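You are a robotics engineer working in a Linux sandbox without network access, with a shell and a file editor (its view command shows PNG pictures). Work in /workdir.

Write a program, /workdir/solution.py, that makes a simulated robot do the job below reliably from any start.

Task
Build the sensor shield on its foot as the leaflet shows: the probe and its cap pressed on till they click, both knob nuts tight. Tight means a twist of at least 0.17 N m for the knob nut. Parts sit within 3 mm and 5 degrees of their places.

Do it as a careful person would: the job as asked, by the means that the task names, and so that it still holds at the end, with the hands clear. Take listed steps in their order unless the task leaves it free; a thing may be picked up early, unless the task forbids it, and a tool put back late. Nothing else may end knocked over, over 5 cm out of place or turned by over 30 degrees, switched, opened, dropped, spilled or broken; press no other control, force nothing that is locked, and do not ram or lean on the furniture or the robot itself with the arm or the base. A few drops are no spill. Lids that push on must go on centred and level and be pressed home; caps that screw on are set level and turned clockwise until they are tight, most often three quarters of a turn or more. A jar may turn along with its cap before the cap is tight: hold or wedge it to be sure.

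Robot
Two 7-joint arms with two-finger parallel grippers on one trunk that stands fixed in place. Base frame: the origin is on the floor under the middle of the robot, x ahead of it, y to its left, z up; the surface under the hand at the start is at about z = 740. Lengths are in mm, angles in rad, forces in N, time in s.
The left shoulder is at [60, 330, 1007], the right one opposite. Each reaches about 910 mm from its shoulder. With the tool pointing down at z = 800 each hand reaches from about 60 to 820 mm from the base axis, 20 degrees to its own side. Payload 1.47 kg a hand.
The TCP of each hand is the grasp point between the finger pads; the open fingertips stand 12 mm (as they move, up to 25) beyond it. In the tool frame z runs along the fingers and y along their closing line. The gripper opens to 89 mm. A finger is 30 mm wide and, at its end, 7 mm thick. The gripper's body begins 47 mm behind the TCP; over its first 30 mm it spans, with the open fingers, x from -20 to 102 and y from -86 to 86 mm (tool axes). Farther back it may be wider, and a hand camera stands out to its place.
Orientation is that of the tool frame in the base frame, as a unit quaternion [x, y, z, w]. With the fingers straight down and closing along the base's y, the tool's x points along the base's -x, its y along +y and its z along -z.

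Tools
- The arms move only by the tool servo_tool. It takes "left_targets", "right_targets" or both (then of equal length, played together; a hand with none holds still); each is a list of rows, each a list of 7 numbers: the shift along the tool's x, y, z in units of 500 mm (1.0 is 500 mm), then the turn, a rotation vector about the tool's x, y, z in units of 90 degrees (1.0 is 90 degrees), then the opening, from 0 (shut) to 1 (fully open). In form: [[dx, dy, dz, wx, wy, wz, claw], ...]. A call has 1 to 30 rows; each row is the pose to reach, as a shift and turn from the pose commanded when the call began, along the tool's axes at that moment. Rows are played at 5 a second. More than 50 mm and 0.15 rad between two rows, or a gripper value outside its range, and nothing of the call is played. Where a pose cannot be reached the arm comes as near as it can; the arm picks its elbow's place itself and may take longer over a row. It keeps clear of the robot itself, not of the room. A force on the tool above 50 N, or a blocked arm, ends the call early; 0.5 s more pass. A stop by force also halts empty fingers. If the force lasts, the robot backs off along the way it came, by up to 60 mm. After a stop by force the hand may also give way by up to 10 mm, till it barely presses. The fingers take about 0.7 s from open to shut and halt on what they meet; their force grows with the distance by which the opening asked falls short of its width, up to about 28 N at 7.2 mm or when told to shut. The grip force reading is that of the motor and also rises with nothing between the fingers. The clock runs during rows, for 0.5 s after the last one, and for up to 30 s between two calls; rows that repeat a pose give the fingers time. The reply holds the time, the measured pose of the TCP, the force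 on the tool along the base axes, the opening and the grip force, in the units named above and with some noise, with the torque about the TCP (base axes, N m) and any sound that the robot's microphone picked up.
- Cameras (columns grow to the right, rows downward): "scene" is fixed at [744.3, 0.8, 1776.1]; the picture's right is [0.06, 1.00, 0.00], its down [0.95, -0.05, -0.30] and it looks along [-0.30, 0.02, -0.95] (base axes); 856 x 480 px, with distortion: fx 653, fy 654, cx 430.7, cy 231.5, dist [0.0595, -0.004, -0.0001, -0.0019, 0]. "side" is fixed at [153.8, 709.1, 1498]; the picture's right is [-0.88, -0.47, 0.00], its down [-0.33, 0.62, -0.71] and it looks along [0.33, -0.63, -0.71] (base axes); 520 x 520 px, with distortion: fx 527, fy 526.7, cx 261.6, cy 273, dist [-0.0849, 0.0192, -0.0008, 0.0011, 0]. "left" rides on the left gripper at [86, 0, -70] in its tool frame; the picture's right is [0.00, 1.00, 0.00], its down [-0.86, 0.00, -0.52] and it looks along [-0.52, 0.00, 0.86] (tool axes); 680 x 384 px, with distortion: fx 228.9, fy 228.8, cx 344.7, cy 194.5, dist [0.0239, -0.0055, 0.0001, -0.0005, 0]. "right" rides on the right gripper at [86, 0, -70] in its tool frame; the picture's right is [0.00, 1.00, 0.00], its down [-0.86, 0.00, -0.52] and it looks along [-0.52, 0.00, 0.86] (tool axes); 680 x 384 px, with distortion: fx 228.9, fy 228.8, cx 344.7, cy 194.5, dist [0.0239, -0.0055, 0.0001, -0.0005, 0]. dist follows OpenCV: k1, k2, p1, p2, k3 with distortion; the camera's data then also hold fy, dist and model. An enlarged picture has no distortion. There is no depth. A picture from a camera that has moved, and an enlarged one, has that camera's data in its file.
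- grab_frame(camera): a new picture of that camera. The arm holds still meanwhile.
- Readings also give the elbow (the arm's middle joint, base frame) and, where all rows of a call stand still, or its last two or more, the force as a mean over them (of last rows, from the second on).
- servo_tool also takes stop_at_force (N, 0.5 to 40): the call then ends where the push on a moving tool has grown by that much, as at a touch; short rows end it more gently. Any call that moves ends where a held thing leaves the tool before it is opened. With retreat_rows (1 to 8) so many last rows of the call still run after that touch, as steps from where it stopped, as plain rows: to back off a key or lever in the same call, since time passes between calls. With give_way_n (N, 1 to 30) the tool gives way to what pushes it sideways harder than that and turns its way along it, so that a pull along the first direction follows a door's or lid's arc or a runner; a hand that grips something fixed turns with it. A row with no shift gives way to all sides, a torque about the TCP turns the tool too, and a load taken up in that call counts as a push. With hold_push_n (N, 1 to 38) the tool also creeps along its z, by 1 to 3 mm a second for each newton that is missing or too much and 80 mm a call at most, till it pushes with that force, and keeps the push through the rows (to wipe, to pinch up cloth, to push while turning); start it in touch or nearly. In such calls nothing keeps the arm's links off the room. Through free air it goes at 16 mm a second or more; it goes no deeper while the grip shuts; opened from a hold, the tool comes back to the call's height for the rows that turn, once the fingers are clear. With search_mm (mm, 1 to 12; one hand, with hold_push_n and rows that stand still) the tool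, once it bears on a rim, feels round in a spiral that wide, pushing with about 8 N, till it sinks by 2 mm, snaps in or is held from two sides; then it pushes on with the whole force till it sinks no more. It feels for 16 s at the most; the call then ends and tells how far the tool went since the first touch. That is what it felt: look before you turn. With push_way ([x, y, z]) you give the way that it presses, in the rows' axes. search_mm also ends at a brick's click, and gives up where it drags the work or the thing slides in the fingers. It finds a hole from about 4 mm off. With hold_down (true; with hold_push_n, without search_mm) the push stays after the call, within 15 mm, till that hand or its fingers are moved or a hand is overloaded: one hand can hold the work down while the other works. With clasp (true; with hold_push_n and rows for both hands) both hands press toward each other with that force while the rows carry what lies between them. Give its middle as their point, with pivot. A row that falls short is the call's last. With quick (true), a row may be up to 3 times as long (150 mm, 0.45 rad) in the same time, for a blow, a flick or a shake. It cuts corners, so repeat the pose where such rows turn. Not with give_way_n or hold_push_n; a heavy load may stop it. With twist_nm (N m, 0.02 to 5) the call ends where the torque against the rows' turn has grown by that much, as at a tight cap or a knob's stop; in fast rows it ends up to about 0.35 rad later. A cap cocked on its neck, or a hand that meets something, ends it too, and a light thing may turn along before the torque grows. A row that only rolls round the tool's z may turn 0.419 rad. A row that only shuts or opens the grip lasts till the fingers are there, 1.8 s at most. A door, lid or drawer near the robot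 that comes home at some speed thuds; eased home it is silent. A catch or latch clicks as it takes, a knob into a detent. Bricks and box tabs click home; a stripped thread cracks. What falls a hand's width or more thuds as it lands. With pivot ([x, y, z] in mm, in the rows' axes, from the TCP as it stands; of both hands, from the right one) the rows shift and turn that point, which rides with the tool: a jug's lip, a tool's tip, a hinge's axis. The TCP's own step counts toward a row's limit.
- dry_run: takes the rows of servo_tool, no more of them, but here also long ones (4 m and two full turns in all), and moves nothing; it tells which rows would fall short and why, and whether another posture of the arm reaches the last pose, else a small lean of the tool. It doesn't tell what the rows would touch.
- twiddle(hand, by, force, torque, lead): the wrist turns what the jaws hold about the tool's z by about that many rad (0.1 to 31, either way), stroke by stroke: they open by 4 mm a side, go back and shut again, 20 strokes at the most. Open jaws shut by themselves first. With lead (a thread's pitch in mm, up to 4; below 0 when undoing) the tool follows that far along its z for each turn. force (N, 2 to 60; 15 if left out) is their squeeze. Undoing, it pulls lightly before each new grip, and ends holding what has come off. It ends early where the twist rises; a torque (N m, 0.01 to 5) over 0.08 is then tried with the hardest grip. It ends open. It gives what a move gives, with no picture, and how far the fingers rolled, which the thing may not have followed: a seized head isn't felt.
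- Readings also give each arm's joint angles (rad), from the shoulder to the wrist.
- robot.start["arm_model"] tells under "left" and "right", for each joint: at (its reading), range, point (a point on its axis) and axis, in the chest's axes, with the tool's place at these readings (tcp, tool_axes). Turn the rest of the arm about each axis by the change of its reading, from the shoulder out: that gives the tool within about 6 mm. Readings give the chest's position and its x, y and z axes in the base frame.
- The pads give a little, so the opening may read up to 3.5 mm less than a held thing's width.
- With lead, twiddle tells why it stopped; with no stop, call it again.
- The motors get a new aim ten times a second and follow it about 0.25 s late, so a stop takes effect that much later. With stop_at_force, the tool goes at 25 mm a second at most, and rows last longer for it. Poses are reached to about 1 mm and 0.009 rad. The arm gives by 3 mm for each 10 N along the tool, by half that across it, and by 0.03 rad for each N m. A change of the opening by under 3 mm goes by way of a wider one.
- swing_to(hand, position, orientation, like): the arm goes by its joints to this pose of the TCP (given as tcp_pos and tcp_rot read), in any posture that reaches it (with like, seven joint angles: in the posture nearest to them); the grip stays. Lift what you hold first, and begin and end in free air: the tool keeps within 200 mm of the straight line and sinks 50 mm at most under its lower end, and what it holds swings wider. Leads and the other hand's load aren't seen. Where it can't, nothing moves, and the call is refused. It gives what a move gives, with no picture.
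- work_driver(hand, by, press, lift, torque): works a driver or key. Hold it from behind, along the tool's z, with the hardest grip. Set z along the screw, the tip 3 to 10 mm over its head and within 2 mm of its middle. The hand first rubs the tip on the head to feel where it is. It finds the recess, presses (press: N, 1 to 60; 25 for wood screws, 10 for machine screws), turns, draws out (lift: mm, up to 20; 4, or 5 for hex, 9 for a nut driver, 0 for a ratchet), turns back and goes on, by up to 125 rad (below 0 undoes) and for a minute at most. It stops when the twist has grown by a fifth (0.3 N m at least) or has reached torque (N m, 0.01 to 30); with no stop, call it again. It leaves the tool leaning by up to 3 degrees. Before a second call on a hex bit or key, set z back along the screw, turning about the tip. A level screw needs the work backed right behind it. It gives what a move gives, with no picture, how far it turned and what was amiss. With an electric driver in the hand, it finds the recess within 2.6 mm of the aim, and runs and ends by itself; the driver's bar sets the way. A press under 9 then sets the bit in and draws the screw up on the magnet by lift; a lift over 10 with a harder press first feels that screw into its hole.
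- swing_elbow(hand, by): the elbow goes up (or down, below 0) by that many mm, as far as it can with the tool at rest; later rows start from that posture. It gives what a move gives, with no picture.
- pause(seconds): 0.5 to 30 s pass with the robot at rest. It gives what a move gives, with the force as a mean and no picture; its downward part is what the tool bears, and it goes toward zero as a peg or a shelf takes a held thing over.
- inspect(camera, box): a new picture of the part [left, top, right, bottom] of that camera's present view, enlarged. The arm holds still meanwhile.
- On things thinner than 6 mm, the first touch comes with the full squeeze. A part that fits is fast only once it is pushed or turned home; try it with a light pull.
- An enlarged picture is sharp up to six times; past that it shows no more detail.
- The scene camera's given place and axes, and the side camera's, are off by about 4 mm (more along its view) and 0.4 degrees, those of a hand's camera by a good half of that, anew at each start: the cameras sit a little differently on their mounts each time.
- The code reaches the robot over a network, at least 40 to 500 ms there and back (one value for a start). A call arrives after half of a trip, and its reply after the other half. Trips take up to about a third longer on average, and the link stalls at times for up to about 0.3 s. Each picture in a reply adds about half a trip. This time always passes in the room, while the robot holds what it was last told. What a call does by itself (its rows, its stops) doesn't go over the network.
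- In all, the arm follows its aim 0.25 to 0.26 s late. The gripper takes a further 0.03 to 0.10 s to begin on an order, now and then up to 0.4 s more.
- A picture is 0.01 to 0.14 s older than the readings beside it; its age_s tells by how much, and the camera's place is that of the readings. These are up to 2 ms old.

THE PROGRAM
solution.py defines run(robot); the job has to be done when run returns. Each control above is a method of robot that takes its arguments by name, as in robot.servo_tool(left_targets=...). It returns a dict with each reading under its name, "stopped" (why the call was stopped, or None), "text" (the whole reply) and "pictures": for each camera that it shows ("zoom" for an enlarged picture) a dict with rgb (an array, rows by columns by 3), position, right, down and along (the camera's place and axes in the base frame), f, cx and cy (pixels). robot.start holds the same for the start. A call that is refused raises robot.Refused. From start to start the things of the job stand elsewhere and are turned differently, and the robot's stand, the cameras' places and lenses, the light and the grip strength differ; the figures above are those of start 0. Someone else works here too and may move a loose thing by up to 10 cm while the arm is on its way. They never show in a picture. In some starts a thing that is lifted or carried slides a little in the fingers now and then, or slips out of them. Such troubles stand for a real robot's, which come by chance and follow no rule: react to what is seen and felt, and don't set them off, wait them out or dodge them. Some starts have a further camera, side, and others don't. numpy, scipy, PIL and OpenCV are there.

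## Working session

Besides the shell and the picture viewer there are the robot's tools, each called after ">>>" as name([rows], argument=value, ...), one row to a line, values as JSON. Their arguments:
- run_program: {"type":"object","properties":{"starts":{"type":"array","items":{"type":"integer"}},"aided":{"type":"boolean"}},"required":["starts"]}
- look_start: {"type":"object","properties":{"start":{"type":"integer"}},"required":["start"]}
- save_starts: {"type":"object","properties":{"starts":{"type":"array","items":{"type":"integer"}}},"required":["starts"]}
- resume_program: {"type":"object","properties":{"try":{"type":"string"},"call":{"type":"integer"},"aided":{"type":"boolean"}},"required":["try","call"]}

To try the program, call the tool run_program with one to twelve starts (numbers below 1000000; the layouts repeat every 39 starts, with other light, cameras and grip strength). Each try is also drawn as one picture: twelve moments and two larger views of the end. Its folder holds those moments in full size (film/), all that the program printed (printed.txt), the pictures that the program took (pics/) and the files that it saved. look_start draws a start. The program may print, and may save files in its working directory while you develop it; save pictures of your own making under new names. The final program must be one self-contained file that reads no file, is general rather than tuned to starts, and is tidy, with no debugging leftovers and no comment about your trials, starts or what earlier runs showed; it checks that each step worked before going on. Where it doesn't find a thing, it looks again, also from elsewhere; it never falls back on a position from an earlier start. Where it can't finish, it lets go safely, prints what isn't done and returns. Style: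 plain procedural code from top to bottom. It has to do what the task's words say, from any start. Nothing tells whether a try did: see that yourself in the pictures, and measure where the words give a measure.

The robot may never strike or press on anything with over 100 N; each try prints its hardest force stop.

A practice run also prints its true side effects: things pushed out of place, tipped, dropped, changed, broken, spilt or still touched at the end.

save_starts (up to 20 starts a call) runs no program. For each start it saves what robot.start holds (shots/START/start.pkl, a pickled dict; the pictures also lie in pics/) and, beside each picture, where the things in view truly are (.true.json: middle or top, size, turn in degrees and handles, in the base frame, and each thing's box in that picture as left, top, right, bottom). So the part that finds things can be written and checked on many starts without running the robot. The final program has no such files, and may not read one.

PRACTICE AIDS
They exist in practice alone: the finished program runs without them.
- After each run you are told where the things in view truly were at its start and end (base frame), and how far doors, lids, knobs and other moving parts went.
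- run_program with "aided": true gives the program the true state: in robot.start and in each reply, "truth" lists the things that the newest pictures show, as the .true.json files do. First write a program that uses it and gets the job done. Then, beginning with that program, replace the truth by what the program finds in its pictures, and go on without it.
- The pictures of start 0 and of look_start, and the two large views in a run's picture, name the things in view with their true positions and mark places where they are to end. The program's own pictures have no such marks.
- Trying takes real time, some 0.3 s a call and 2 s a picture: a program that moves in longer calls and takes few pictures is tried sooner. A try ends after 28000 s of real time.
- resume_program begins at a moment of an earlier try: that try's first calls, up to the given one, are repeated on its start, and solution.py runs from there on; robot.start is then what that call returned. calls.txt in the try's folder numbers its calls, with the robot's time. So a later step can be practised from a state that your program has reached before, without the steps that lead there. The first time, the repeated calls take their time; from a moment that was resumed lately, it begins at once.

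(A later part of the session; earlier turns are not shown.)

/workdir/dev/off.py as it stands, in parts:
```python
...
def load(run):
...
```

View /workdir/ends030.png

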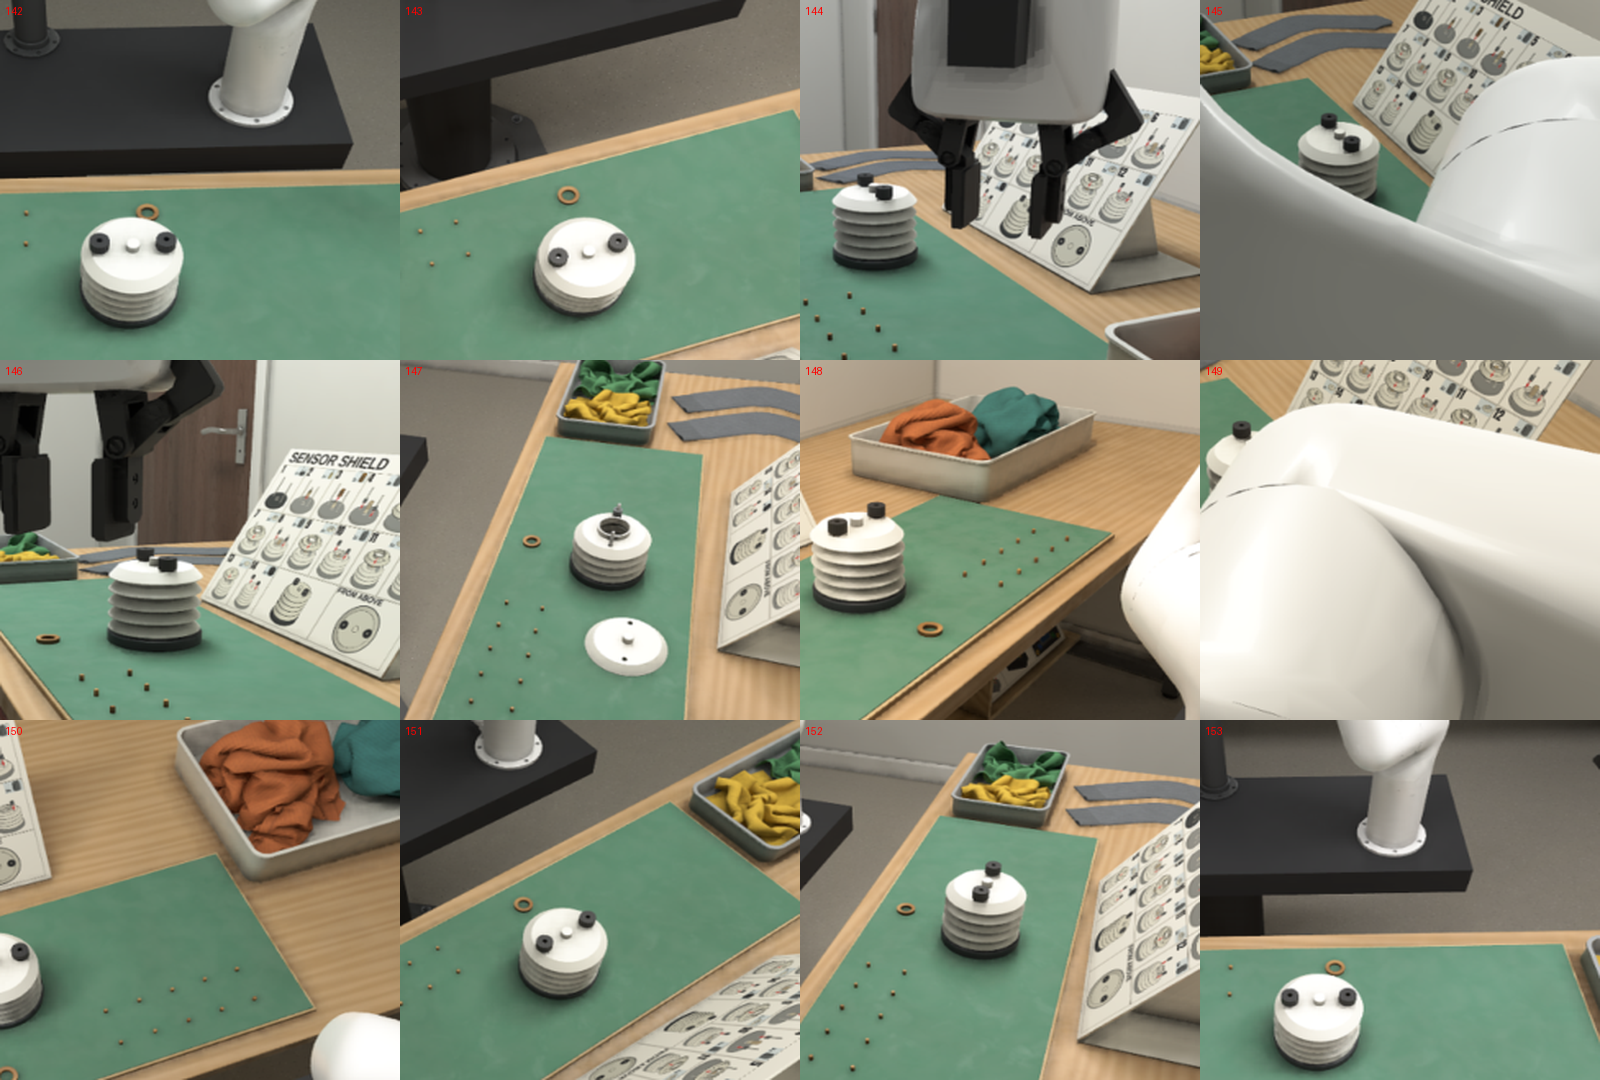

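```bash
cd /workdir/runs/030_start147; grep -n inspect calls.txt | awk '{printf "%d:%s ", NR, $1} END{print ""}' | fold -w 200 | sed -n 4,12p; ls pics | grep png | sed -n 100,160p | tr '\n' ' '; cat pics/$(ls pics | grep json | sed -n 130p)
```

```text
322 62:329:329 63:333:333 64:335:335 65:354:354 66:357:357 67:368:368 68:372:372 69:374:374 70:392:392 71:394:394 72:407:407 73:409:409 74:420:420 75:422:422 76:434:434 77:436:436 78:446:446 79:449:44
9 80:455:455 81:459:459 82:461:461 83:471:471 84:475:475 85:481:481 86:485:485 87:487:487 88:495:495 89:501:501 90:508:508 91:514:514 92:518:518 93:524:524 94:538:538 95:544:544 96:555:555 97:560:560 
98:562:562 99:576:576 100:580:580 101:582:582 102:589:589 103:598:598 104:603:603 105:607:607 106:612:612 107:626:626 108:633:633 109:639:639 110:649:649 111:654:654 112:659:659 113:665:665 114:686:68
6 115:692:692 116:707:707 117:713:713 118:723:723 119:729:729 120:744:744 121:750:750 122:765:765 123:771:771 124:786:786 125:792:792 126:807:807 127:813:813 128:821:821 129:834:834 130:837:837 131:83
8:838 132:840:840 133:846:846 134:847:847 135:849:849 136:851:851 137:853:853 138:855:855 139:856:856 140:857:857 141:858:858 142:859:859 143:864:864 144:865:865 145:866:866 146:871:871 147:872:872 14
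8:873:873 149:874:874 150:875:875 151:880:880 152:881:881 153:882:882 154:883:883 155:886:886 156:887:887 157:889:889 158:890:890 159:895:895 160:897:897 161:899:899 162:901:901 163:906:906 164:909:90
9 165:910:910 166:915:915 167:917:917 168:918:918 169:920:920 170:923:923 171:925:925 172:926:926 173:927:927 174:928:928 175:929:929 176:934:934 177:935:935 178:936:936 179:941:941 180:942:942 181:94
3:943 182:944:944 183:945:945 184:950:950 185:951:951 186:952:952 187:953:953 188:956:956 189:957:957 190:959:959 191:960:960 192:965:965 193:967:967 194:969:969 195:971:971 196:975:975 197:976:976 19
8:979:979 199:980:980 200:985:985 201:987:987 202:989:989 203:992:992 204:994:994 205:995:995 206:996:996 207:997:997 208:998:998 209:1003:1003 210:1004:1004 211:1005:1005 212:1010:1010 213:1011:1011 
1142_zoom.png 1147_zoom.png 1148_zoom.png 1149_zoom.png 1150_zoom.png 141_zoom.png 146_zoom.png 154_zoom.png 158_zoom.png 160_zoom.png 175_zoom.png 180_zoom.png 187_zoom.png 192_zoom.png 194_zoom.png 209_zoom.png 215_zoom.png 220_zoom.png 224_zoom.png 226_zoom.png 246_zoom.png 248_zoom.png 257_zoom.png 262_zoom.png 269_zoom.png 274_zoom.png 276_zoom.png 291_zoom.png 297_zoom.png 303_zoom.png 308_zoom.png 310_zoom.png 325_zoom.png 330_zoom.png 336_zoom.png 342_zoom.png 344_zoom.png 358_zoom.png 360_zoom.png 368_zoom.png 372_zoom.png 374_zoom.png 394_zoom.png 397_zoom.png 409_zoom.png 413_zoom.png 415_zoom.png 433_zoom.png 435_zoom.png 449_zoom.png 451_zoom.png 462_zoom.png 464_zoom.png 477_zoom.png 479_zoom.png 489_zoom.png 492_zoom.png 498_zoom.png 503_zoom.png 505_zoom.png 515_zoom.png {"position": [578.2, 167.3, 987.4], "right": [1.0, 0.0003, 0.0045], "down": [-0.002, -0.8558, 0.5174], "along": [0.0041, -0.5174, -0.8558], "f": 443.0, "cx": 341.3, "cy": 308.4, "age_s": 0.118}
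```

```bash
cd /workdir; python - <<'E'
from PIL import Image, ImageDraw
import glob,re,json
def zooms(s): return sorted(glob.glob(f'runs/030_start{s}/pics/*_zoom.png'),key=lambda f:int(f.split('/')[-1].split('_')[0]))
m=Image.new('RGB',(4*400,3*260))
for i,s in enumerate(range(142,154)):
    t=Image.open(zooms(s)[-1]); t.thumbnail((400,260)); ImageDraw.Draw(t).text((5,5),str(s),fill=(255,0,0)); m.paste(t,((i%4)*400,(i//4)*260))
m.save('last030.png')
z=zooms(147)[106:130]
m=Image.new('RGB',(6*300,4*280))
for i,f in enumerate(z):
    t=Image.open(f); t.thumbnail((300,280)); ImageDraw.Draw(t).text((5,5),f"{i+107} {f.split('/')[-1]}",fill=(255,0,0)); m.paste(t,((i%6)*300,(i//6)*280))
    j=json.load(open(f.replace('.png','.json'))); print(i+107,f.split('/')[-1],j['position'],j['along'],j['f'])
m.save('p147.png')
E
```

```text
107 675_zoom.png [580.3, 243.0, 985.3] [-0.0026, -0.8358, -0.549] 1069.7
108 683_zoom.png [709.6, -160.3, 907.0] [0.1915, -0.4781, -0.8572] 999.2
109 689_zoom.png [709.3, -164.2, 840.0] [0.2005, -0.4802, -0.854] 1376.7
110 699_zoom.png [625.1, -91.5, 917.6] [-0.5187, 0.0008, -0.855] 925.2
111 704_zoom.png [625.6, -90.9, 848.1] [-0.514, 0.0012, -0.8578] 1374.7
112 709_zoom.png [585.4, 65.0, 1014.9] [-0.1877, 0.4815, -0.8561] 577.8
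113 716_zoom.png [580.5, -6.2, 970.5] [-0.0079, 0.8584, -0.513] 1324.9
114 737_zoom.png [584.9, 65.0, 1015.4] [-0.1878, 0.4813, -0.8563] 579.8
115 743_zoom.png [581.4, -5.3, 970.0] [-0.0042, 0.8589, -0.5122] 1281.1
116 759_zoom.png [584.8, 64.6, 1015.1] [-0.1866, 0.4861, -0.8537] 581.2
117 765_zoom.png [577.9, -10.0, 970.5] [-0.0073, 0.8815, -0.472] 1292.2
118 775_zoom.png [585.3, 65.1, 1015.0] [-0.1855, 0.4828, -0.8559] 578.6
119 781_zoom.png [578.4, -7.8, 969.8] [-0.0025, 0.8796, -0.4758] 1300.0
120 797_zoom.png [584.4, 64.8, 1015.1] [-0.1826, 0.4832, -0.8563] 579.0
121 803_zoom.png [577.8, -8.6, 969.2] [-0.0087, 0.8803, -0.4743] 1300.0
122 818_zoom.png [585.6, 65.4, 1015.4] [-0.1887, 0.4821, -0.8555] 578.6
123 824_zoom.png [580.0, -7.6, 971.6] [-0.0066, 0.8798, -0.4753] 1300.9
124 840_zoom.png [585.4, 65.0, 1015.0] [-0.1882, 0.4817, -0.8559] 577.8
125 846_zoom.png [582.1, -7.3, 972.2] [-0.0066, 0.8809, -0.4733] 1301.8
126 861_zoom.png [585.3, 65.7, 1014.9] [-0.1824, 0.4842, -0.8557] 577.8
127 867_zoom.png [579.5, -9.7, 971.9] [-0.006, 0.88, -0.475] 1305.3
128 876_zoom.png [585.6, 65.1, 1014.9] [-0.181, 0.4811, -0.8578] 577.6
129 889_zoom.png [482.4, 57.0, 1069.6] [0.5171, -0.0001, -0.8559] 380.7
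130 892_zoom.png [346.0, -176.8, 1070.4] [0.5186, -0.0065, -0.855] 380.7
```

View /workdir/last030.png

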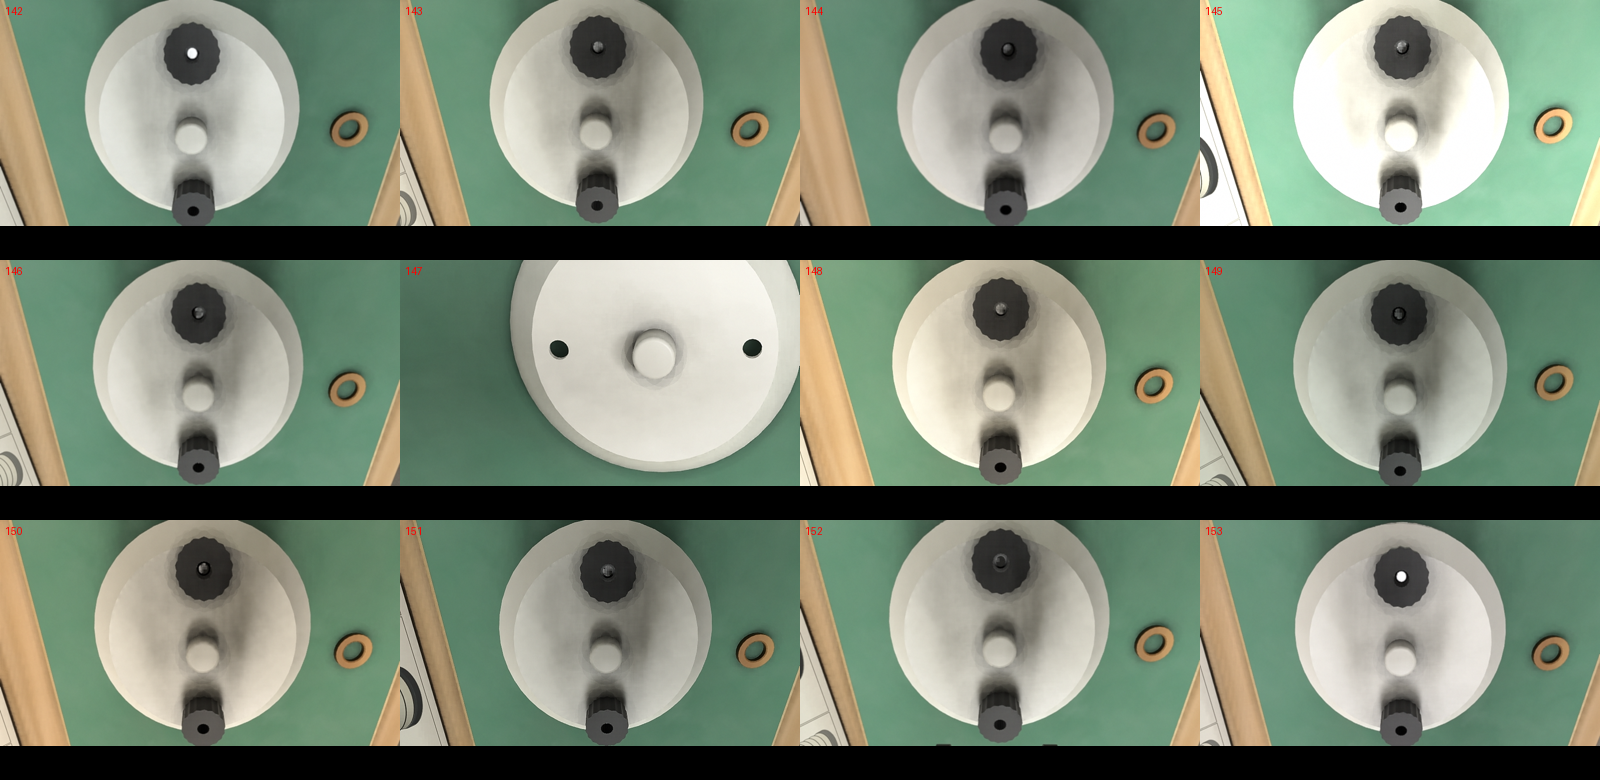

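View /workdir/p147.png

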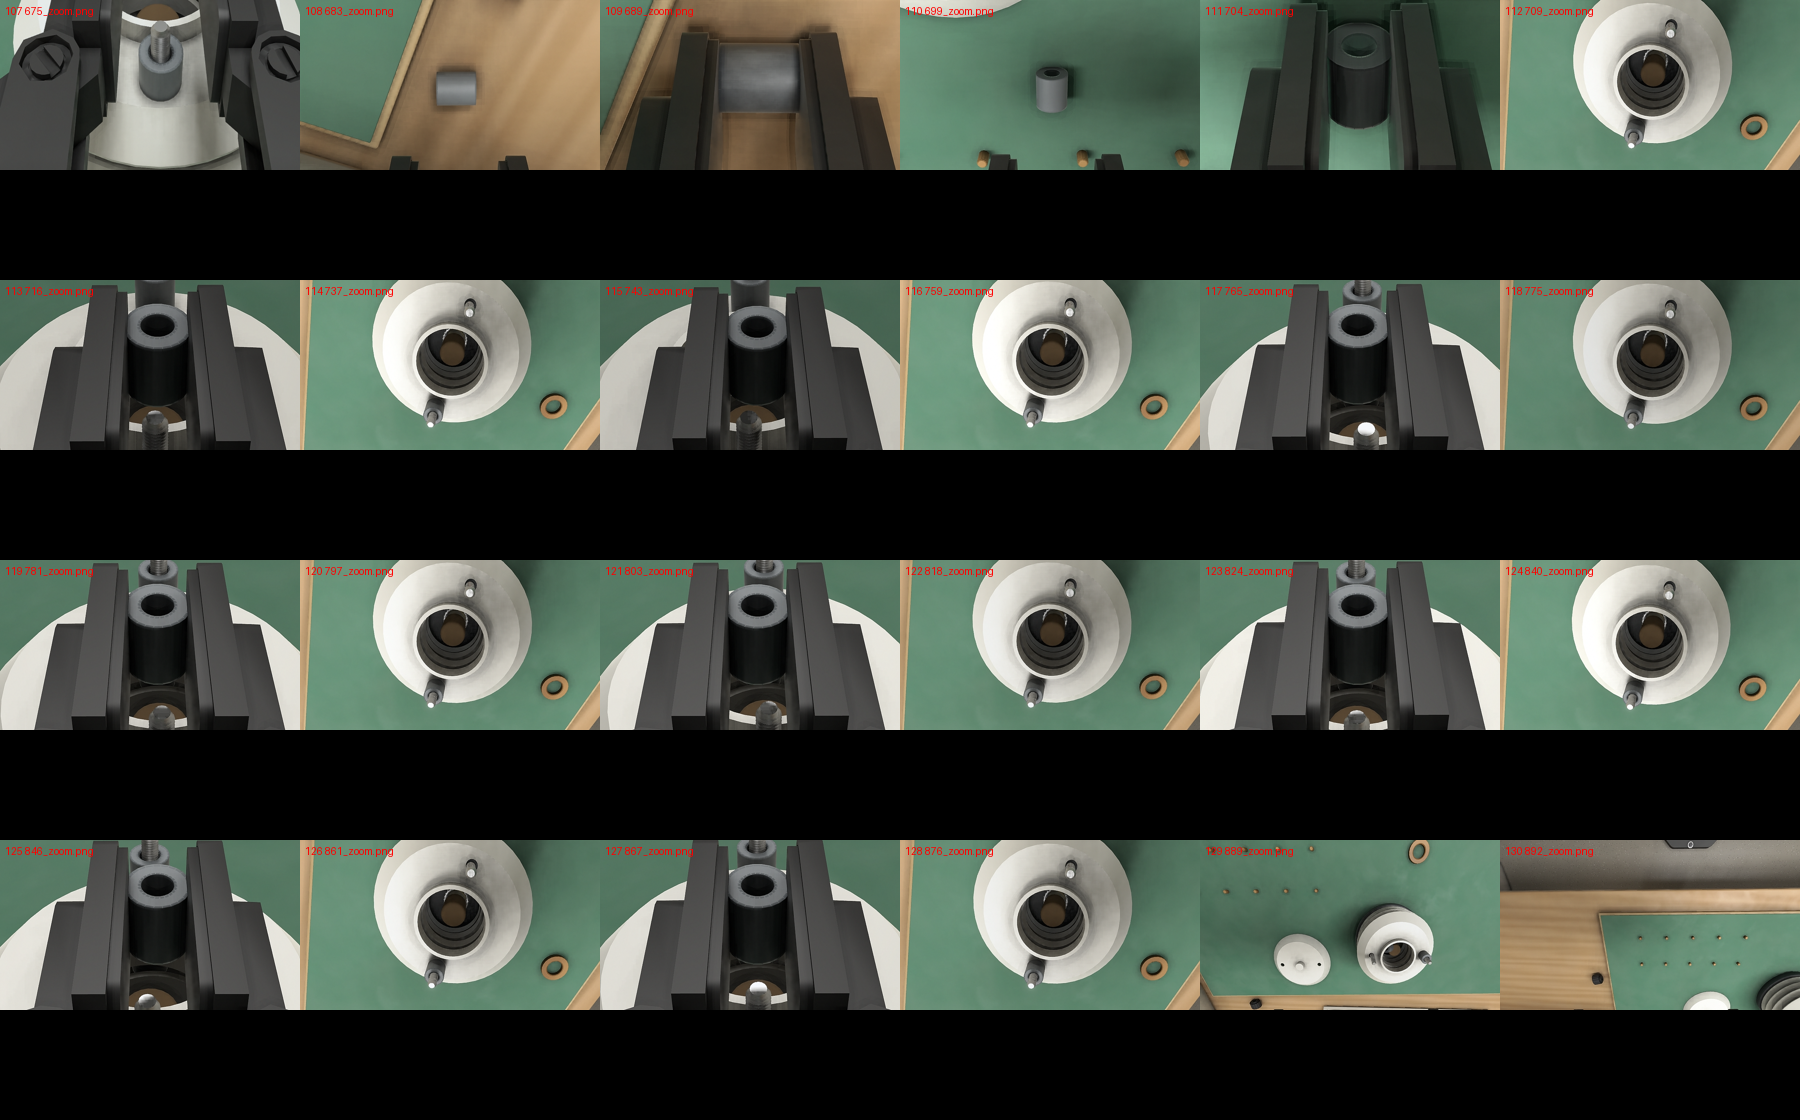

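```bash
cd /workdir; sed -n 720,836p runs/030_start147/calls.txt | tr '\n' ';' | fold -w 220; echo; cat dev/dbg.py; cat dev/off.py | head -60
```

```text
720 1162.3 s servo_tool;721 1165.8 s swing_to;722 1169.7 s swing_to;723 1170.0 s inspect;724 1171.3 s servo_tool;725 1175.3 s swing_to;726 1178.8 s swing_to;727 1179.9 s servo_tool;728 1181.3 s servo_tool;729 1181.5 s in
spect;730 1182.8 s servo_tool;731 1183.8 s servo_tool;732 1184.8 s servo_tool;733 1185.7 s servo_tool;734 1186.7 s servo_tool;735 1187.6 s servo_tool;736 1188.6 s servo_tool;737 1189.5 s servo_tool;738 1190.5 s servo_too
l;739 1192.8 s servo_tool;740 1193.8 s servo_tool;741 1195.3 s servo_tool;742 1198.8 s swing_to;743 1202.6 s swing_to;744 1202.9 s inspect;745 1204.2 s servo_tool;746 1208.2 s swing_to;747 1211.6 s swing_to;748 1212.8 s 
servo_tool;749 1214.1 s servo_tool;750 1214.4 s inspect;751 1215.7 s servo_tool;752 1216.6 s servo_tool;753 1217.6 s servo_tool;754 1218.5 s servo_tool;755 1219.5 s servo_tool;756 1220.5 s servo_tool;757 1221.4 s servo_t
ool;758 1222.4 s servo_tool;759 1223.3 s servo_tool;760 1225.7 s servo_tool;761 1226.8 s servo_tool;762 1228.2 s servo_tool;763 1231.7 s swing_to;764 1235.7 s swing_to;765 1235.9 s inspect;766 1237.3 s servo_tool;767 124
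1.3 s swing_to;768 1244.8 s swing_to;769 1245.9 s servo_tool;770 1247.3 s servo_tool;771 1247.5 s inspect;772 1248.8 s servo_tool;773 1249.8 s servo_tool;774 1250.8 s servo_tool;775 1251.7 s servo_tool;776 1252.7 s servo
_tool;777 1253.6 s servo_tool;778 1254.6 s servo_tool;779 1255.5 s servo_tool;780 1256.5 s servo_tool;781 1258.7 s servo_tool;782 1260.4 s servo_tool;783 1262.5 s servo_tool;784 1266.0 s swing_to;785 1269.8 s swing_to;78
6 1270.1 s inspect;787 1271.5 s servo_tool;788 1275.5 s swing_to;789 1278.9 s swing_to;790 1280.2 s servo_tool;791 1281.6 s servo_tool;792 1281.8 s inspect;793 1283.2 s servo_tool;794 1284.1 s servo_tool;795 1285.1 s ser
vo_tool;796 1286.0 s servo_tool;797 1287.0 s servo_tool;798 1287.9 s servo_tool;799 1288.9 s servo_tool;800 1289.9 s servo_tool;801 1290.8 s servo_tool;802 1293.1 s servo_tool;803 1294.1 s servo_tool;804 1295.4 s servo_t
ool;805 1298.9 s swing_to;806 1302.7 s swing_to;807 1303.0 s inspect;808 1304.2 s servo_tool;809 1308.2 s swing_to;810 1311.6 s swing_to;811 1312.8 s servo_tool;812 1314.2 s servo_tool;813 1314.4 s inspect;814 1315.8 s s
ervo_tool;815 1316.7 s servo_tool;816 1318.9 s servo_tool;817 1320.0 s servo_tool;818 1321.3 s servo_tool;819 1324.8 s swing_to;820 1328.6 s swing_to;821 1328.9 s inspect;822 1330.3 s servo_tool;823 1334.3 s swing_to;824
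 1337.7 s swing_to;825 1338.9 s servo_tool;826 1340.2 s servo_tool;827 1341.2 s servo_tool;828 1342.9 s servo_tool;829 1344.5 s servo_tool;830 1345.5 s servo_tool;831 1347.0 s servo_tool;832 1349.0 s swing_to;833 1351.0 
s swing_to;834 1351.3 s inspect;835 1354.5 s swing_to;836 1356.1 s swing_to;


# ==== development only
import pickle as _pk, time as _tm, traceback as _tb, sys as _sys
_LOG=[];_CK=[];_T0=_tm.time();np.set_printoptions(suppress=True,precision=2,linewidth=200)
def say(*a):
    with open('o.txt','a') as f: print(*a,file=f)
def _short(s): return s.split('; the commanded')[0].replace('the force on the tool changed by as much as was asked','FORCE').replace('stopped in ','').replace(' (left hand)','').replace(' (right hand)','')
_call=call;_NOW=[0,0];_TR=[None]
def call(control,**k):
    try: r=_call(control,**k)
    except Trouble as e: _NOW[1]+=1;say('   !!',e);raise
    _NOW[0]=r.get('time',_NOW[0]);_NOW[1]+=1;_TR[0]=r.get('truth')
    if control!='inspect' and (r.get('stopped') or r.get('heard') or control in('twiddle','pause') or 'hold_push_n' in k):
        h=k.get('hand') or [x for x in HANDS if x+'_targets' in k or not world[x]['parked'] and control=='pause'][0]
        ex={a:b for a,b in r.items() if not a.startswith(HANDS+('chest','stop')) and a not in('pictures','text','time','truth')}
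        f=_sys._getframe(1);ch=[]
        while f and len(ch)<3:
            if f.f_code.co_name not in('g','slide','nudge'): ch.append(f.f_code.co_name)
            f=f.f_back
        say('   >','<'.join(ch),_NOW,tool(h)[0].round(1),'F',r.get(h+'_wrist_force'),'T',r.get(h+'_torque'),'w',opening(h),_short(r.get('stopped') or ''),str(ex).replace('the '+h+' tool went since the first touch','went'))
    return r
_enlarge=enlarge
def enlarge(hand,box):
    v=_enlarge(hand,box)
    f=_sys._getframe(1)
    while f.f_code.co_name in('look_at','g'): f=f.f_back
    pic={k:x for k,x in v['picture'].items() if k!='rgb'}
    _LOG.append(dict(pic=pic,jpg=cv2.imencode('.jpg',v['rgb'],[1,97])[1],tag=f.f_code.co_name,hand=hand,width=opening(hand),held=world[hand]['held'],time=_NOW[0],call=_NOW[1],
       mount=world[hand]['mount'],bias=world[hand]['bias'],built=list(world.get('built',[])),parts=list(world.get('parts',[])),truth=_TR[0]))
    return v
def _wrap(name,show):
    f=globals()[name]
    def g(*a,**k):
        c0=_NOW[1]
        try: r=f(*a,**k)
        except Trouble as e: say(' TROUBLE in',name,_NOW,e);raise
        _NOW.append(_NOW[1]-c0)
        try: t=show(r,*a,**k)
        except Exception as e: t='show failed '+repr(e)
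        del _NOW[2:]
        if t is not None: say(f'{name} t{_NOW[0]:.0f} c{_NOW[1]} v{len(_LOG)-1}',t)
        return r
    globals()[name]=g
def _p(p): return 'None' if not p else f"{p['kind']}{'' if p['axes'][2,2]>.97 else 'L%.0f'%bearing(p['axes'][:,2])}{'' if abs(p['axes'][2,2])<.05 or p['axes'][2,2]>.97 else '/%.0f'%np.degrees(np.arccos(p['axes'][2,2].clip(-1,1)))} {middle(p).round(1)} {p.get('rating',p.get('score',0)):.2f}"
def _att(a): return f"yaw {bearing(np.cross(a[:,1],UP)):.0f} tilt {np.degrees(np.arctan2(a[2,0],-a[2,2])):.0f}"
def _keep():
    import copy
    keep={k:copy.deepcopy(x) for k,x in world.items() if k not in('robot','pictures','mat','ground','text','truth')}
    for k in ('mat','ground'):
        if k in world: keep[k]=cv2.imencode('.png',world[k].astype(np.uint16))[1]
    keep['lens']={h:{k:x for k,x in world['pictures'][h].items() if k not in('rgb','edges','materials')} for h in HANDS}
    return keep
def _dump():
    _pk.dump(dict(log=_LOG,world=_keep(),ck=_CK),open('log.pkl','wb'));say('real',round(_tm.time()-_T0),'sim',_NOW)
def _ck(): _CK.append((_NOW[1],_keep()));return f'checkpoint {len(_CK)-1} built {len(world["built"])} real {_tm.time()-_T0:.0f}'
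def _miss(h,p,a): return f"{(tool(h)[0]-p).round(1)} {(1000*turn_between(a,tool(h)[1])).round()} n{_NOW[2]}"
_wrap('calibrate',lambda r,h,V,f:f"{h} {len(V)} mount {world[h]['mount']} foot {r['base']} {bearing(r['axes'][:,0]):.2f}")
_wrap('take_stock',lambda r,V:f'{len(world["parts"])}: '+' | '.join(_p(p) for p in sorted(world['parts'],key=lambda p:p['kind'])))
_wrap('get_bearings',lambda r:_ck())
_wrap('do_step',lambda r,g:_ck()+'\n')
_wrap('look_closely',lambda r,m:f"{_p(m['part'])} -> {_p(r)} n{len(world['parts'])}")
_wrap('line_up',lambda m,g:f"{m['hand']} {_p(m['part'])} take {_att(m['axes'])} bite {bite(m['held']):.0f}{' PINCH'*m['pinch']} -> {m['goal']['how']} {m['goal'].get('lean','')} {_att(m['put axes'])} cost {m['total']:.1f}")
_settle=settle
def settle(h,p,a,w):
    global nudge
    n0=nudge;tr=[(tool(h)[0]-p).round(1)]
    def nudge(*x,**k): r=n0(*x,**k);tr.append((tool(h)[0]-p).round(1));return r
    try: _settle(h,p,a,w)
    finally: nudge=n0
    say('settle',w,(1000*turn_between(a,tool(h)[1])).round(),' '.join(str(t.tolist()).replace(' ','') for t in tr))
_wrap('pick_up',lambda r,m:f"w {opening(m['hand'])} held {world[m['hand']]['held']['base'].round(1)}")
for _n in ('thread_on','press_on','screw_on','set_down','peck'): _wrap(_n,lambda r,h,*a:f"off {(held_part(h)['base']-world[h]['goal']['base']).round(1)} F {world[h+'_wrist_force']} w {opening(h)}")
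_wrap('seen_in_hand',lambda r,v,h,s:f" d {(middle(r)-middle(h)).round(1)} rot {np.degrees(turn_between(h['axes'],r['axes'])).round(1)} score {r['score']:.2f} offset {world[v['hand']]['offset']}")
_wrap('shift_foot',lambda r,o,n,a:f" {(n-o)[:2]} {a:.2f} -> {world['built'][0]['base'][:2]} {bearing(world['built'][0]['axes'][:,0]):.1f}")
_wrap('follow_rods',lambda r,v,x:None if r else 'FAILED')
_wrap('sits_right',lambda r,h,g:r)
_wrap('shows_in_place',lambda r,h,g:None if r else 'NOT SEEN')
_wrap('stray_readings',lambda r,h,v,o,k:f"on {_p(o)}: "+' | '.join(_p(p) for p in r))
_wrap('search_strays',lambda r,g,p:f"built {len(world['built'])} strays {[_p(p) for p in strays()]} truth {[(t['centre']) for t in _TR[0] or [] if g['kind'] in t['name'] and t['centre'][2]>765]}")
_wrap('find_tower',lambda r,h:'')
_wrap('tighten',lambda r,i:f"{i}")
_wrap('feel_down',lambda r,h:f"{r} h {height_over(h):.1f} F {world[h+'_wrist_force']}")
_wrap('yielding',lambda r,h,x:f"{x:.1f} F {world[h+'_wrist_force']} T {world[h+'_torque']} {tool(h)[0].round(1)}")
def _room(h,way):
    H=height_map()[1];P=riding_points(h);return min(headroom(H,P,*forward(h,j)[:2]) for j in way[1:])
def _odd(r,h,g,m):
    room=_room(h,r[1]);arch=abs(r[1][12]-(r[1][0]+r[1][24])/2).max()
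    if room<15 or arch>.1 or not m: return f"{h} rise {r[0]} fall {r[2]} room {room:.0f} arch {arch:.2f} may {m} from {joint_angles(h)} to {g}"
_wrap('route',_odd)
_swing=swing
def swing(h,p,a,j):
    j0=joint_angles(h);r=_swing(h,p,a,j)
    if not r or abs(joint_angles(h)-j).max()>.45: say('   swing',r,'from',j0,'like',j,'got',joint_angles(h))
    return r
_wrap('push_home',lambda r,h,c:f"{r} clicks {world['clicks']} F {world[h+'_wrist_force']} z {tool(h)[0]}")
_wrap('come_over',lambda r,i,h,w:f"{r} {i}")
_run=run;_RES=[]
def run(robot):
    try:
        if robot.start['time']<1:
            _run(robot)
            return
        _NOW[1],W=_pk.load(open(_RES[0]+'/log.pkl','rb'))['ck'][_RES[1]]
        world.update(W,robot=robot);world['mat']=cv2.imdecode(W['mat'],-1)>0;world['ground']=cv2.imdecode(W['ground'],-1).astype(np.float32)
        world['pictures']={h:dict(W['lens'][h],rgb=np.zeros((384,680,3),np.uint8)) for h in HANDS}
        for h in HANDS: world[h].setdefault('goal',None)
        for p in world['parts']+world['built']: p.setdefault('rating',1.0)
        for i in range(len(world['built'])-1,_RES[2]): do_step(i)
        for h in HANDS: free_hand(h);park(h)
    except Exception: say(_tb.format_exc());print('EXC')
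    finally: _dump()
# offline helpers
import pickle,glob,sys,json,types,time,os
for f in sorted(glob.glob('/workdir/dev/p[0-9]_*.py')): exec(compile(open(f).read(),f,'exec'))
sys.path.insert(0,'/workdir/dev');from mont import mont
np.set_printoptions(suppress=True,precision=2,linewidth=170)
def truth(s):
    T={}
    for f in glob.glob(f'/workdir/shots/{s%39}/pics/*.true.json'):
        for t in json.load(open(f))['things']: T[(t['name'],tuple(t['centre']))]=t
    return list(T.values())
def setup(s):
    rb=types.SimpleNamespace(start=pickle.load(open(f'/workdir/shots/{s%39}/start.pkl','rb')));begin(rb)
def draw(view,parts,scale=1,label=True):
    im=cv2.resize(np.ascontiguousarray(view['rgb'][...,::-1]),None,fx=scale,fy=scale,interpolation=cv2.INTER_CUBIC)
    for p in parts:
        uv=(project(view,outline(p,view['position'])[0])+.5)*scale-.5
        for u in uv: cv2.circle(im,(int(round(u[0]*4)),int(round(u[1]*4))),3,(0,0,255),-1,shift=2)
        if label and len(uv): cv2.putText(im,f"{p['kind'][:3]}{'' if upright(p) else 'L'} {p.get('rating',p.get('score',0)):.2f}",(int(uv[:,0].mean())-25,int(uv[:,1].max())+14),0,.5,(255,255,0),1,cv2.LINE_AA)
    return im
def load(run):
    D=pickle.load(open(run+'/log.pkl','rb'));s=int(run.rstrip('/').split('start')[1]);setup(s)
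    for k,x in D['world'].items():
        if k in('mat','ground'): x=cv2.imdecode(x,-1);x=x>0 if k=='mat' else x.astype(np.float32)
        world[k]=x
    V=[]
    for e in D['log']:
        pic=dict(e['pic'],rgb=cv2.imdecode(e['jpg'],1));pic.setdefault('opening',e['width']);pic.pop('edges',None);pic.pop('materials',None)
        v=mounted(e['hand'],pic);v.update({k:e[k] for k in e if k not in('pic','jpg','parts')});v['known']=e['parts'];V.append(v)
    return V
def restore(run,i):
    D=pickle.load(open(run+'/log.pkl','rb'));setup(int(run.split('start')[1]));W=D['ck'][i][1]
    world.update(W);world['mat']=cv2.imdecode(W['mat'],-1)>0;world['ground']=cv2.imdecode(W['ground'],-1).astype(np.float32)
    world['pictures']={h:dict(W['lens'][h],rgb=np.zeros((384,680,3),np.uint8)) for h in HANDS}
```

```bash
cd /workdir; cat dev/p4_plan.py
```

```text
# ---------------------------------------------------------------- choosing how to take and to put a part

# For each kind: the band of heights that the pads may take, its width, and the fingertips' height when it stands.
GRIPS = {
    "spacer": (0.0, 16.0, 14.0, 3.0),
    "nut": (3.8, 18.0, 23.0, 7.0),
    "probe": (0.0, 26.0, 16.0, 11.0),
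    "cap": (0.0, 27.0, 18.8, 9.0),
    "ring": (14.0, 24.0, 50.0, 15.5),
    "roof": (14.0, 26.0, 16.0, 15.5),
}
RELEASE = 7.0
PINCH_COST = 14.0


def in_tool(part, place, axes):
    return dict(part, base=(part["base"] - place) @ axes, axes=axes.T @ part["axes"])


def in_room(held, place, axes):
    return dict(held, base=place + axes @ held["base"], axes=axes @ held["axes"])


def tool_pose(held, goal):
    """The tool's pose that puts a held part in a given pose."""
    axes = goal["axes"] @ held["axes"].T
    return goal["base"] - axes @ held["base"], axes


def grip_middle(part):
    low, high = GRIPS[part["kind"]][:2]
    return part["base"] + part["axes"][:, 2] * (low + high) / 2


def by_the_ends(held):
    return abs(held["axes"][1, 2]) > 0.7


def grip_width(held):
    return held.get("felt width") or (length(held["kind"]) if by_the_ends(held) else GRIPS[held["kind"]][2])


def squared_up(held):
    """A part as the flat pads leave it: midway between them, with its axis along them or across."""
    axis = held["axes"][:, 2]
    wanted = unit(axis * ([0, 1, 0] if by_the_ends(held) else [1, 0, 1]))
    held = moved(held, np.r_[0, 0, 0, np.cross(axis, wanted)])
    return dict(held, base=held["base"] - middle(held) * [0, 1, 0])


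def bite(held, beyond=0.0):
    """A measure, in square mm, of how much of a part's axis lies well within the pads, were they longer by so much."""
    low, high = GRIPS[held["kind"]][:2]
    points = np.arange(low + 0.25, high, 0.5)[:, None] * UP
    if by_the_ends(held):
        points = 5 * np.array([heading(angle) for angle in range(0, 360, 15)])
    x, _, z = (held["base"] + points @ held["axes"].T).T
    flutes = 2.5 * np.linalg.norm(held["axes"][:2, 2]) * (held["kind"] == "nut")
    return float(np.clip(np.minimum(15 - abs(x), fingertip(grip_width(held)) + beyond - flutes - z), 0, 5).sum() / 2)


def ways_to_take(part):
    """Yaws, tilts, offsets and spare openings of the hand, each after its cost, the plainest first."""
    kind, own_yaw = part["kind"], bearing(part["axes"][:, 0 if on_end(part) else 2])
    if kind in LARGE:
        own_yaw = bearing(part["axes"][:, 0 if part["axes"][2, 2] > 0.997 else 2])
        yaws = [(abs(skew) / 30, own_yaw + skew + half) for skew in (0, -12, 12, -24, 24) for half in (0, 180)]
    elif on_end(part):
        yaws = [(0, yaw) for yaw in range(0, 360, 15)]
    else:
        skews = np.arange(0, 360, 22.5)
        angles = np.arcsin(abs(np.sin(np.radians(skews))) * min(1.0, np.linalg.norm(part["axes"][:2, 2])))
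        by_ends = 2 + 10 * (np.pi / 2 - angles) if kind in ("spacer", "nut") else np.inf
        yaws = list(zip(np.minimum(10 * angles, by_ends), own_yaw + skews))
    offsets = (0, 3, -4, -8, 8, -11, 11) if on_end(part) else range(-18, 19, 2)
    return sorted((cost + abs(tilt) / 20 + abs(offset) / 8 + (spare < 10), yaw, tilt, offset, spare) for cost, yaw in yaws
                  for tilt in (0, -10, 10, -20, 20, -30, 30, 45, 60) for offset in offsets for spare in (10, 5))


def misgivings(place, axes, reach):
    """A cost for each earlier failure with the tool in much the same pose."""
    return sum(2.5 for there, there_axes in world["failed"]
               if np.linalg.norm(there - place) < reach and np.linalg.norm(turn_between(there_axes, axes)) < 0.3)


def grasp(part, maps, yaw, tilt, offset, spare):
    """The tool's pose for one way to take a part, as low as is wanted and there is room for; or None.
    Where the pads cannot get down to the part's middle, it is a pinch, for which they go down till they touch."""
    axes = attitude(yaw, tilt)
    if on_end(part) and part["kind"] not in LARGE:
        spin = np.radians(yaw + 180 * (tilt >= 0) - bearing(part["axes"][:, 0]))
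        part = moved(part, np.r_[0, 0, 0, spin * part["axes"][2, 2] * part["axes"][:, 2]])
    loose = in_tool(part, np.zeros(3), axes)
    width = grip_width(loose)
    spare += 14 * np.linalg.norm(squared_up(loose)["axes"][:, 2] - loose["axes"][:, 2])
    corners = np.array([[-15, 0, fingertip(width)], [15, 0, fingertip(width)]]) @ axes.T
    edge = corners[0] + (corners[1] - corners[0]) * (0.5 - 0.4 * np.clip(tilt / 20, -1, 1))
    place = grip_middle(part) + heading(yaw) * offset - edge
    place[2] = bottom(part) + (GRIPS[part["kind"]][3] if upright(part) else 1.2) - corners[:, 2].min()
    if part["kind"] in LARGE:
        tips = place + np.vstack([corners + side * (width / 2 + 5) * axes[:, 1] for side in (1, -1)])
        place[2] += (GRIPS[part["kind"]][3] - (tips - part["base"]) @ part["axes"][:, 2]).max() / part["axes"][2, 2]
    points = np.vstack([hand_points(round(width)), hand_points(round(width + spare))])
    place[2] += max(0.0, 1.0 - headroom(maps[0], points, place, axes))
    held = squared_up(in_tool(part, place, axes))
    pinch = bite(held) < 12
    hold = bite(held, 7.5 * pinch)
    if pinch and (hold < 8 or tilt or part["kind"] in LARGE):
        return None
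    cost = 70 / hold + PINCH_COST * pinch + 1.5 * (headroom(maps[1], points, place, axes) < 0) + 15 * max(0.0, 0.27 - part["rating"])
    take = {"part": part, "place": place - 2.5 * pinch * UP, "axes": axes, "width": width + spare, "held": held, "pinch": pinch}
    return dict(take, cost=cost + misgivings(place, axes, 20))


def lookout(take, maps):
    """A place for the tool, short of a grasp, from where the camera has a clear view of the part; or None."""
    axes, target = take["axes"], middle(take["part"]) + 8 * UP
    place = target - axes[:, 2] * (70 + 0.5 * radius(take["part"]["kind"]) + length(take["part"]["kind"]) / 2)
    points = hand_points(round(take["width"]))
    place[2] += max(0.0, 20 - headroom(np.maximum(maps[1], target[2]), points, place, axes))
    line = np.linspace(target, place + axes @ CAMERA_PLACE, 60)[8:]
    return place if (line[:, 2] > maps[0][cells(line)]).all() else None


def way_to_put(held, goal, maps):
    """The tool's lowest pose over a goal, and its cost; or None where the hand has no room."""
    place, axes = tool_pose(held, goal)
    if abs(axes[2, 1]) > 0.1 or axes[2, 2] > 0.1 or axes[2, 0] < -0.8:
        return None
    if goal["how"] == "screw" and (axes[2, 2] > -0.999 or abs(held["base"][0]) > 1.5):
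        return None
    points = np.vstack([hand_points(round(grip_width(held))), hand_points(round(grip_width(held) + RELEASE))])
    short = max(0.0, 0.8 - headroom(maps[0], points, place, axes))
    if short > goal["may fall"]:
        return None
    cramped = headroom(maps[1], points, place + short * UP, axes) < -0.5
    hidden = goal["how"] == "press" and abs(axes[:, 1] @ world["built"][0]["axes"][:, 0]) < 0.2
    level = max(0.0, 0.4 + axes[2, 2])
    low_view = max(0.0, -0.28 - axes[2, 0]) * (goal["how"] != "rest")
    cost = short / (20 if goal["how"] == "thread" else 3) + 1.5 * cramped + 0.7 * hidden + 2.5 * level + 35 * low_view
    cost += goal.get("lean", 0) / 15 + misgivings(place, axes, 70 if goal["how"] == "rest" else 10)
    return {"goal": goal, "put place": place + short * UP, "put axes": axes, "put cost": cost}


def best_move(part, goals, bound=PINCH_COST):
    """The cheapest way for one hand to take a part and put it in one of some poses, if any is under a bound."""
    maps, best = height_map(part), None
    put_maps = [maps[0], height_map(part, *[rod for rod in world["rods"] if overlap(rod, goals[0])])[1]]
    hands = [hand for hand in HANDS if all(
        np.linalg.norm((middle(thing) - shoulder(hand))[:2]) < 900 for thing in (part, goals[0]))]
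    puts = {}
    for cost, *way in ways_to_take(part):
        if cost + 1 >= bound:
            break
        take = grasp(part, maps, *way)
        if take is None or cost + take["cost"] >= bound:
            continue
        key = np.r_[take["held"]["axes"][:, 2], grip_middle(take["held"])].round(2).tobytes()
        if key not in puts or part["kind"] in LARGE or goals[0]["how"] == "rest":
            puts[key] = sorted(filter(None, (way_to_put(take["held"], goal, put_maps) for goal in goals)), key=lambda put: put["put cost"])
        if not puts[key] or cost + take["cost"] + puts[key][0]["put cost"] >= bound:
            continue
        take["lookout"] = lookout(take, maps)
        for hand in hands if take["lookout"] is not None else ():
            joints = posture(hand, take["place"], take["axes"])
            if joints is None or posture(hand, take["lookout"], take["axes"]) is None:
                continue
            start = cost + take["cost"] + 0.7 * world[hand]["parked"] + 0.2 * min(2.0, abs(joints - joint_angles(hand)).max())
            for put in puts[key]:
                if start + put["put cost"] >= bound:
                    break
                if hand not in put:
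                    over = put["put place"] + UP * max(put["goal"]["entry"] + 15, 40)
                    put[hand] = None if posture(hand, over, put["put axes"]) is None else posture(hand, put["put place"], put["put axes"])
                total = np.inf if put[hand] is None else start + put["put cost"] + 0.25 * abs(put[hand] - joints).max()
                if total < bound:
                    best, bound = {**take, **put, "hand": hand, "total": total, "goals": goals}, total - 0.05
    return best and dict(best, goal=dict(best["goal"], axes=best["put axes"] @ best["held"]["axes"]))


def aim_at(part, how, entry=0.0, may_fall=0.0):
    """A goal: a part's pose, how it gets there, from what height it is guided, and how far it may slide by itself."""
    return dict(part, **{"how": how, "entry": entry, "may fall": may_fall}, rating=1.0)


def turned(goal, step=15):
    return [dict(goal, axes=turn(np.radians(yaw) * UP) @ goal["axes"]) for yaw in range(0, 360, step)]


def free_spots(part):
    """Bare places on the mat with room for a part and the fingers, the handiest first."""
    bare = cv2.distanceTransform((world["mat"] & (height_map(part)[0] <= MAT_Z)).astype(np.uint8), cv2.DIST_L2, 3)[::5, ::5]
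    points, foot = plane(MAT_Z, 5), world["built"][0]["base"]
    need = radius(part["kind"]) + (2 if part["kind"] in LARGE else 14)
    reach = np.max([np.linalg.norm((points - shoulder(hand))[..., :2], axis=-1) for hand in HANDS], axis=0)
    merit = (np.minimum(bare, need + 25) + 0.4 * np.minimum(np.linalg.norm(points - foot, axis=-1), 150)
             - 0.3 * np.maximum(reach - 640, 0) - 0.03 * np.linalg.norm(points - middle(part), axis=-1))
    merit[bare < need] = -np.inf
    spots = []
    while len(spots) < 5 and merit.max() > -np.inf:
        spots.append(points[np.unravel_index(merit.argmax(), merit.shape)].astype(float))
        merit[np.linalg.norm(points - spots[-1], axis=-1) < 60] = -np.inf
    return spots


def stance(part):
    """1 for a part that stands upright, 0 for one that lies, -1 for one that stands on its head."""
    return int(np.round(0.7 * part["axes"][2, 2]))


def rests(kind, spot, stand):
    """Poses in which a part can be let go on a spot to end in a given stance; a nut settles from a lean."""
    leans = (0, 12, 24) if kind == "nut" and stand >= 0 else (0,)
    ends = {yaw: aim_at(tipped(kind, spot, yaw, 90 - 90 * stand), "rest", may_fall=3.0 if stand else 1.0) for yaw in range(0, 360, 30)}
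    return [dict(end, **tipped(kind, spot, yaw, 90 - 90 * stand + lean), lean=lean, end=end) for lean in leans for yaw, end in ends.items()]


def with_part_at(part, pose, plan):
    """What a plan gives once a part has been moved to another pose."""
    parts = world["parts"]
    world["parts"] = [other for other in parts if other is not part] + [pose]
    result = plan(pose)
    world["parts"] = parts
    return result


def relay_move(part, goals):
    """A move to a free spot from where the part is easier to take on: a nut is stood up, other parts keep their lie."""
    kind = part["kind"]
    for spot in free_spots(part):
        if upright(part) or kind == "nut" and stance(part) == 0:
            poses = rests(kind, spot, 1)
            fit_poses = poses if kind in LARGE else poses[:1]
            ready = [pose for pose in fit_poses if with_part_at(part, pose, lambda pose: best_move(pose, goals, 6.0))]
            move = ready and best_move(part, ready if kind in LARGE else poses)
            if move:
                return move
    for spot in [] if upright(part) else free_spots(part):
        onward = rests(kind, spot, 1) if kind == "nut" else goals
        ready = [pose for pose in rests(kind, spot, 0) if with_part_at(part, pose, lambda pose: best_move(pose, onward, 9.0))]
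        move = ready and best_move(part, ready)
        if move:
            return move
    return move_aside(part, PINCH_COST) if stance(part) < 0 else None


def move_aside(part, bound):
    """A move to a free spot on which the part stays as it is, or drops level from a lean."""
    moves = (best_move(part, rests(part["kind"], spot, stance(part)), bound) for spot in free_spots(part)[:2])
    return next(filter(None, moves), None)


def way_out(part):
    """The direction in which a lying part has least far to roll till the fingers have room to take it."""
    across, maps = unit(np.cross(UP, part["axes"][:, 2])), height_map(part)
    for distance, side in itertools.product(range(15, 240, 15), (1, -1)):
        there = moved(part, np.r_[side * distance * across, 0, 0, 0])
        takes = (grasp(there, maps, *way) for cost, *way in ways_to_take(there) if cost < 3)
        if maps[0][cells(middle(there))] < bottom(part) + 3 and any(take and not take["pinch"] for take in takes):
            return side * across
    raise Trouble(f"the {part['kind']} is hemmed in")


def next_move(parts, goals):
    """The best move for one of some parts: straight to the goal, by way of a free spot, a neighbour aside, or a pinch."""
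    best, parts = None, sorted(parts, key=lambda part: np.linalg.norm(middle(part) - middle(goals[0])))
    for part in parts:
        best = best_move(part, goals, best["total"] - 0.6 if best else 9.0) or best
    for part in parts:
        best = best or relay_move(part, goals) or best_move(part, goals)
    for part, other in itertools.product(parts, world["parts"]):
        gap = np.linalg.norm(middle(other) - middle(part)) - radius(other["kind"]) - radius(part["kind"])
        if other is not part and gap < 25:
            best = best or move_aside(other, PINCH_COST)
    for part in parts:
        best = best or move_aside(part, 2.5 * PINCH_COST)
    return best


# ---------------------------------------------------------------- the leaflet's steps

PITCH = 18.4


def steps(foot):
    """The parts in the leaflet's order, each as the poses in which it may end."""
    base, yaw = foot["base"], bearing(foot["axes"][:, 0])
    rod_tops = [rod["base"] for rod in rods(foot)]
    plan = [("the probe", turned(aim_at(standing("probe", base + 16 * UP), "press", 7.0))),
            ("the cap", turned(aim_at(standing("cap", base + 43 * UP), "press", 20.0)))]
    for level in range(5):
        seat = 16 + level * PITCH
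        for top in rod_tops:
            spacer = standing("spacer", top + (seat - ROD_TOP) * UP)
            plan.append((f"a spacer of level {level + 1}", turned(aim_at(spacer, "thread", ROD_TOP - seat, ROD_TOP - seat - 13))))
        plate = standing("ring" if level < 4 else "roof", base + (seat + 4) * UP, yaw)
        plan.append((f"ring {level + 1}" if level < 4 else "the roof", turned(aim_at(plate, "thread", ROD_TOP - seat - 16, 4.0), 180)))
    for top in rod_tops:
        nut = standing("nut", top + (16 + 5 * PITCH - ROD_TOP) * UP)
        plan.append(("a knob nut", turned(aim_at(nut, "screw", ROD_TOP - 16 - 5 * PITCH))))
    return plan
```

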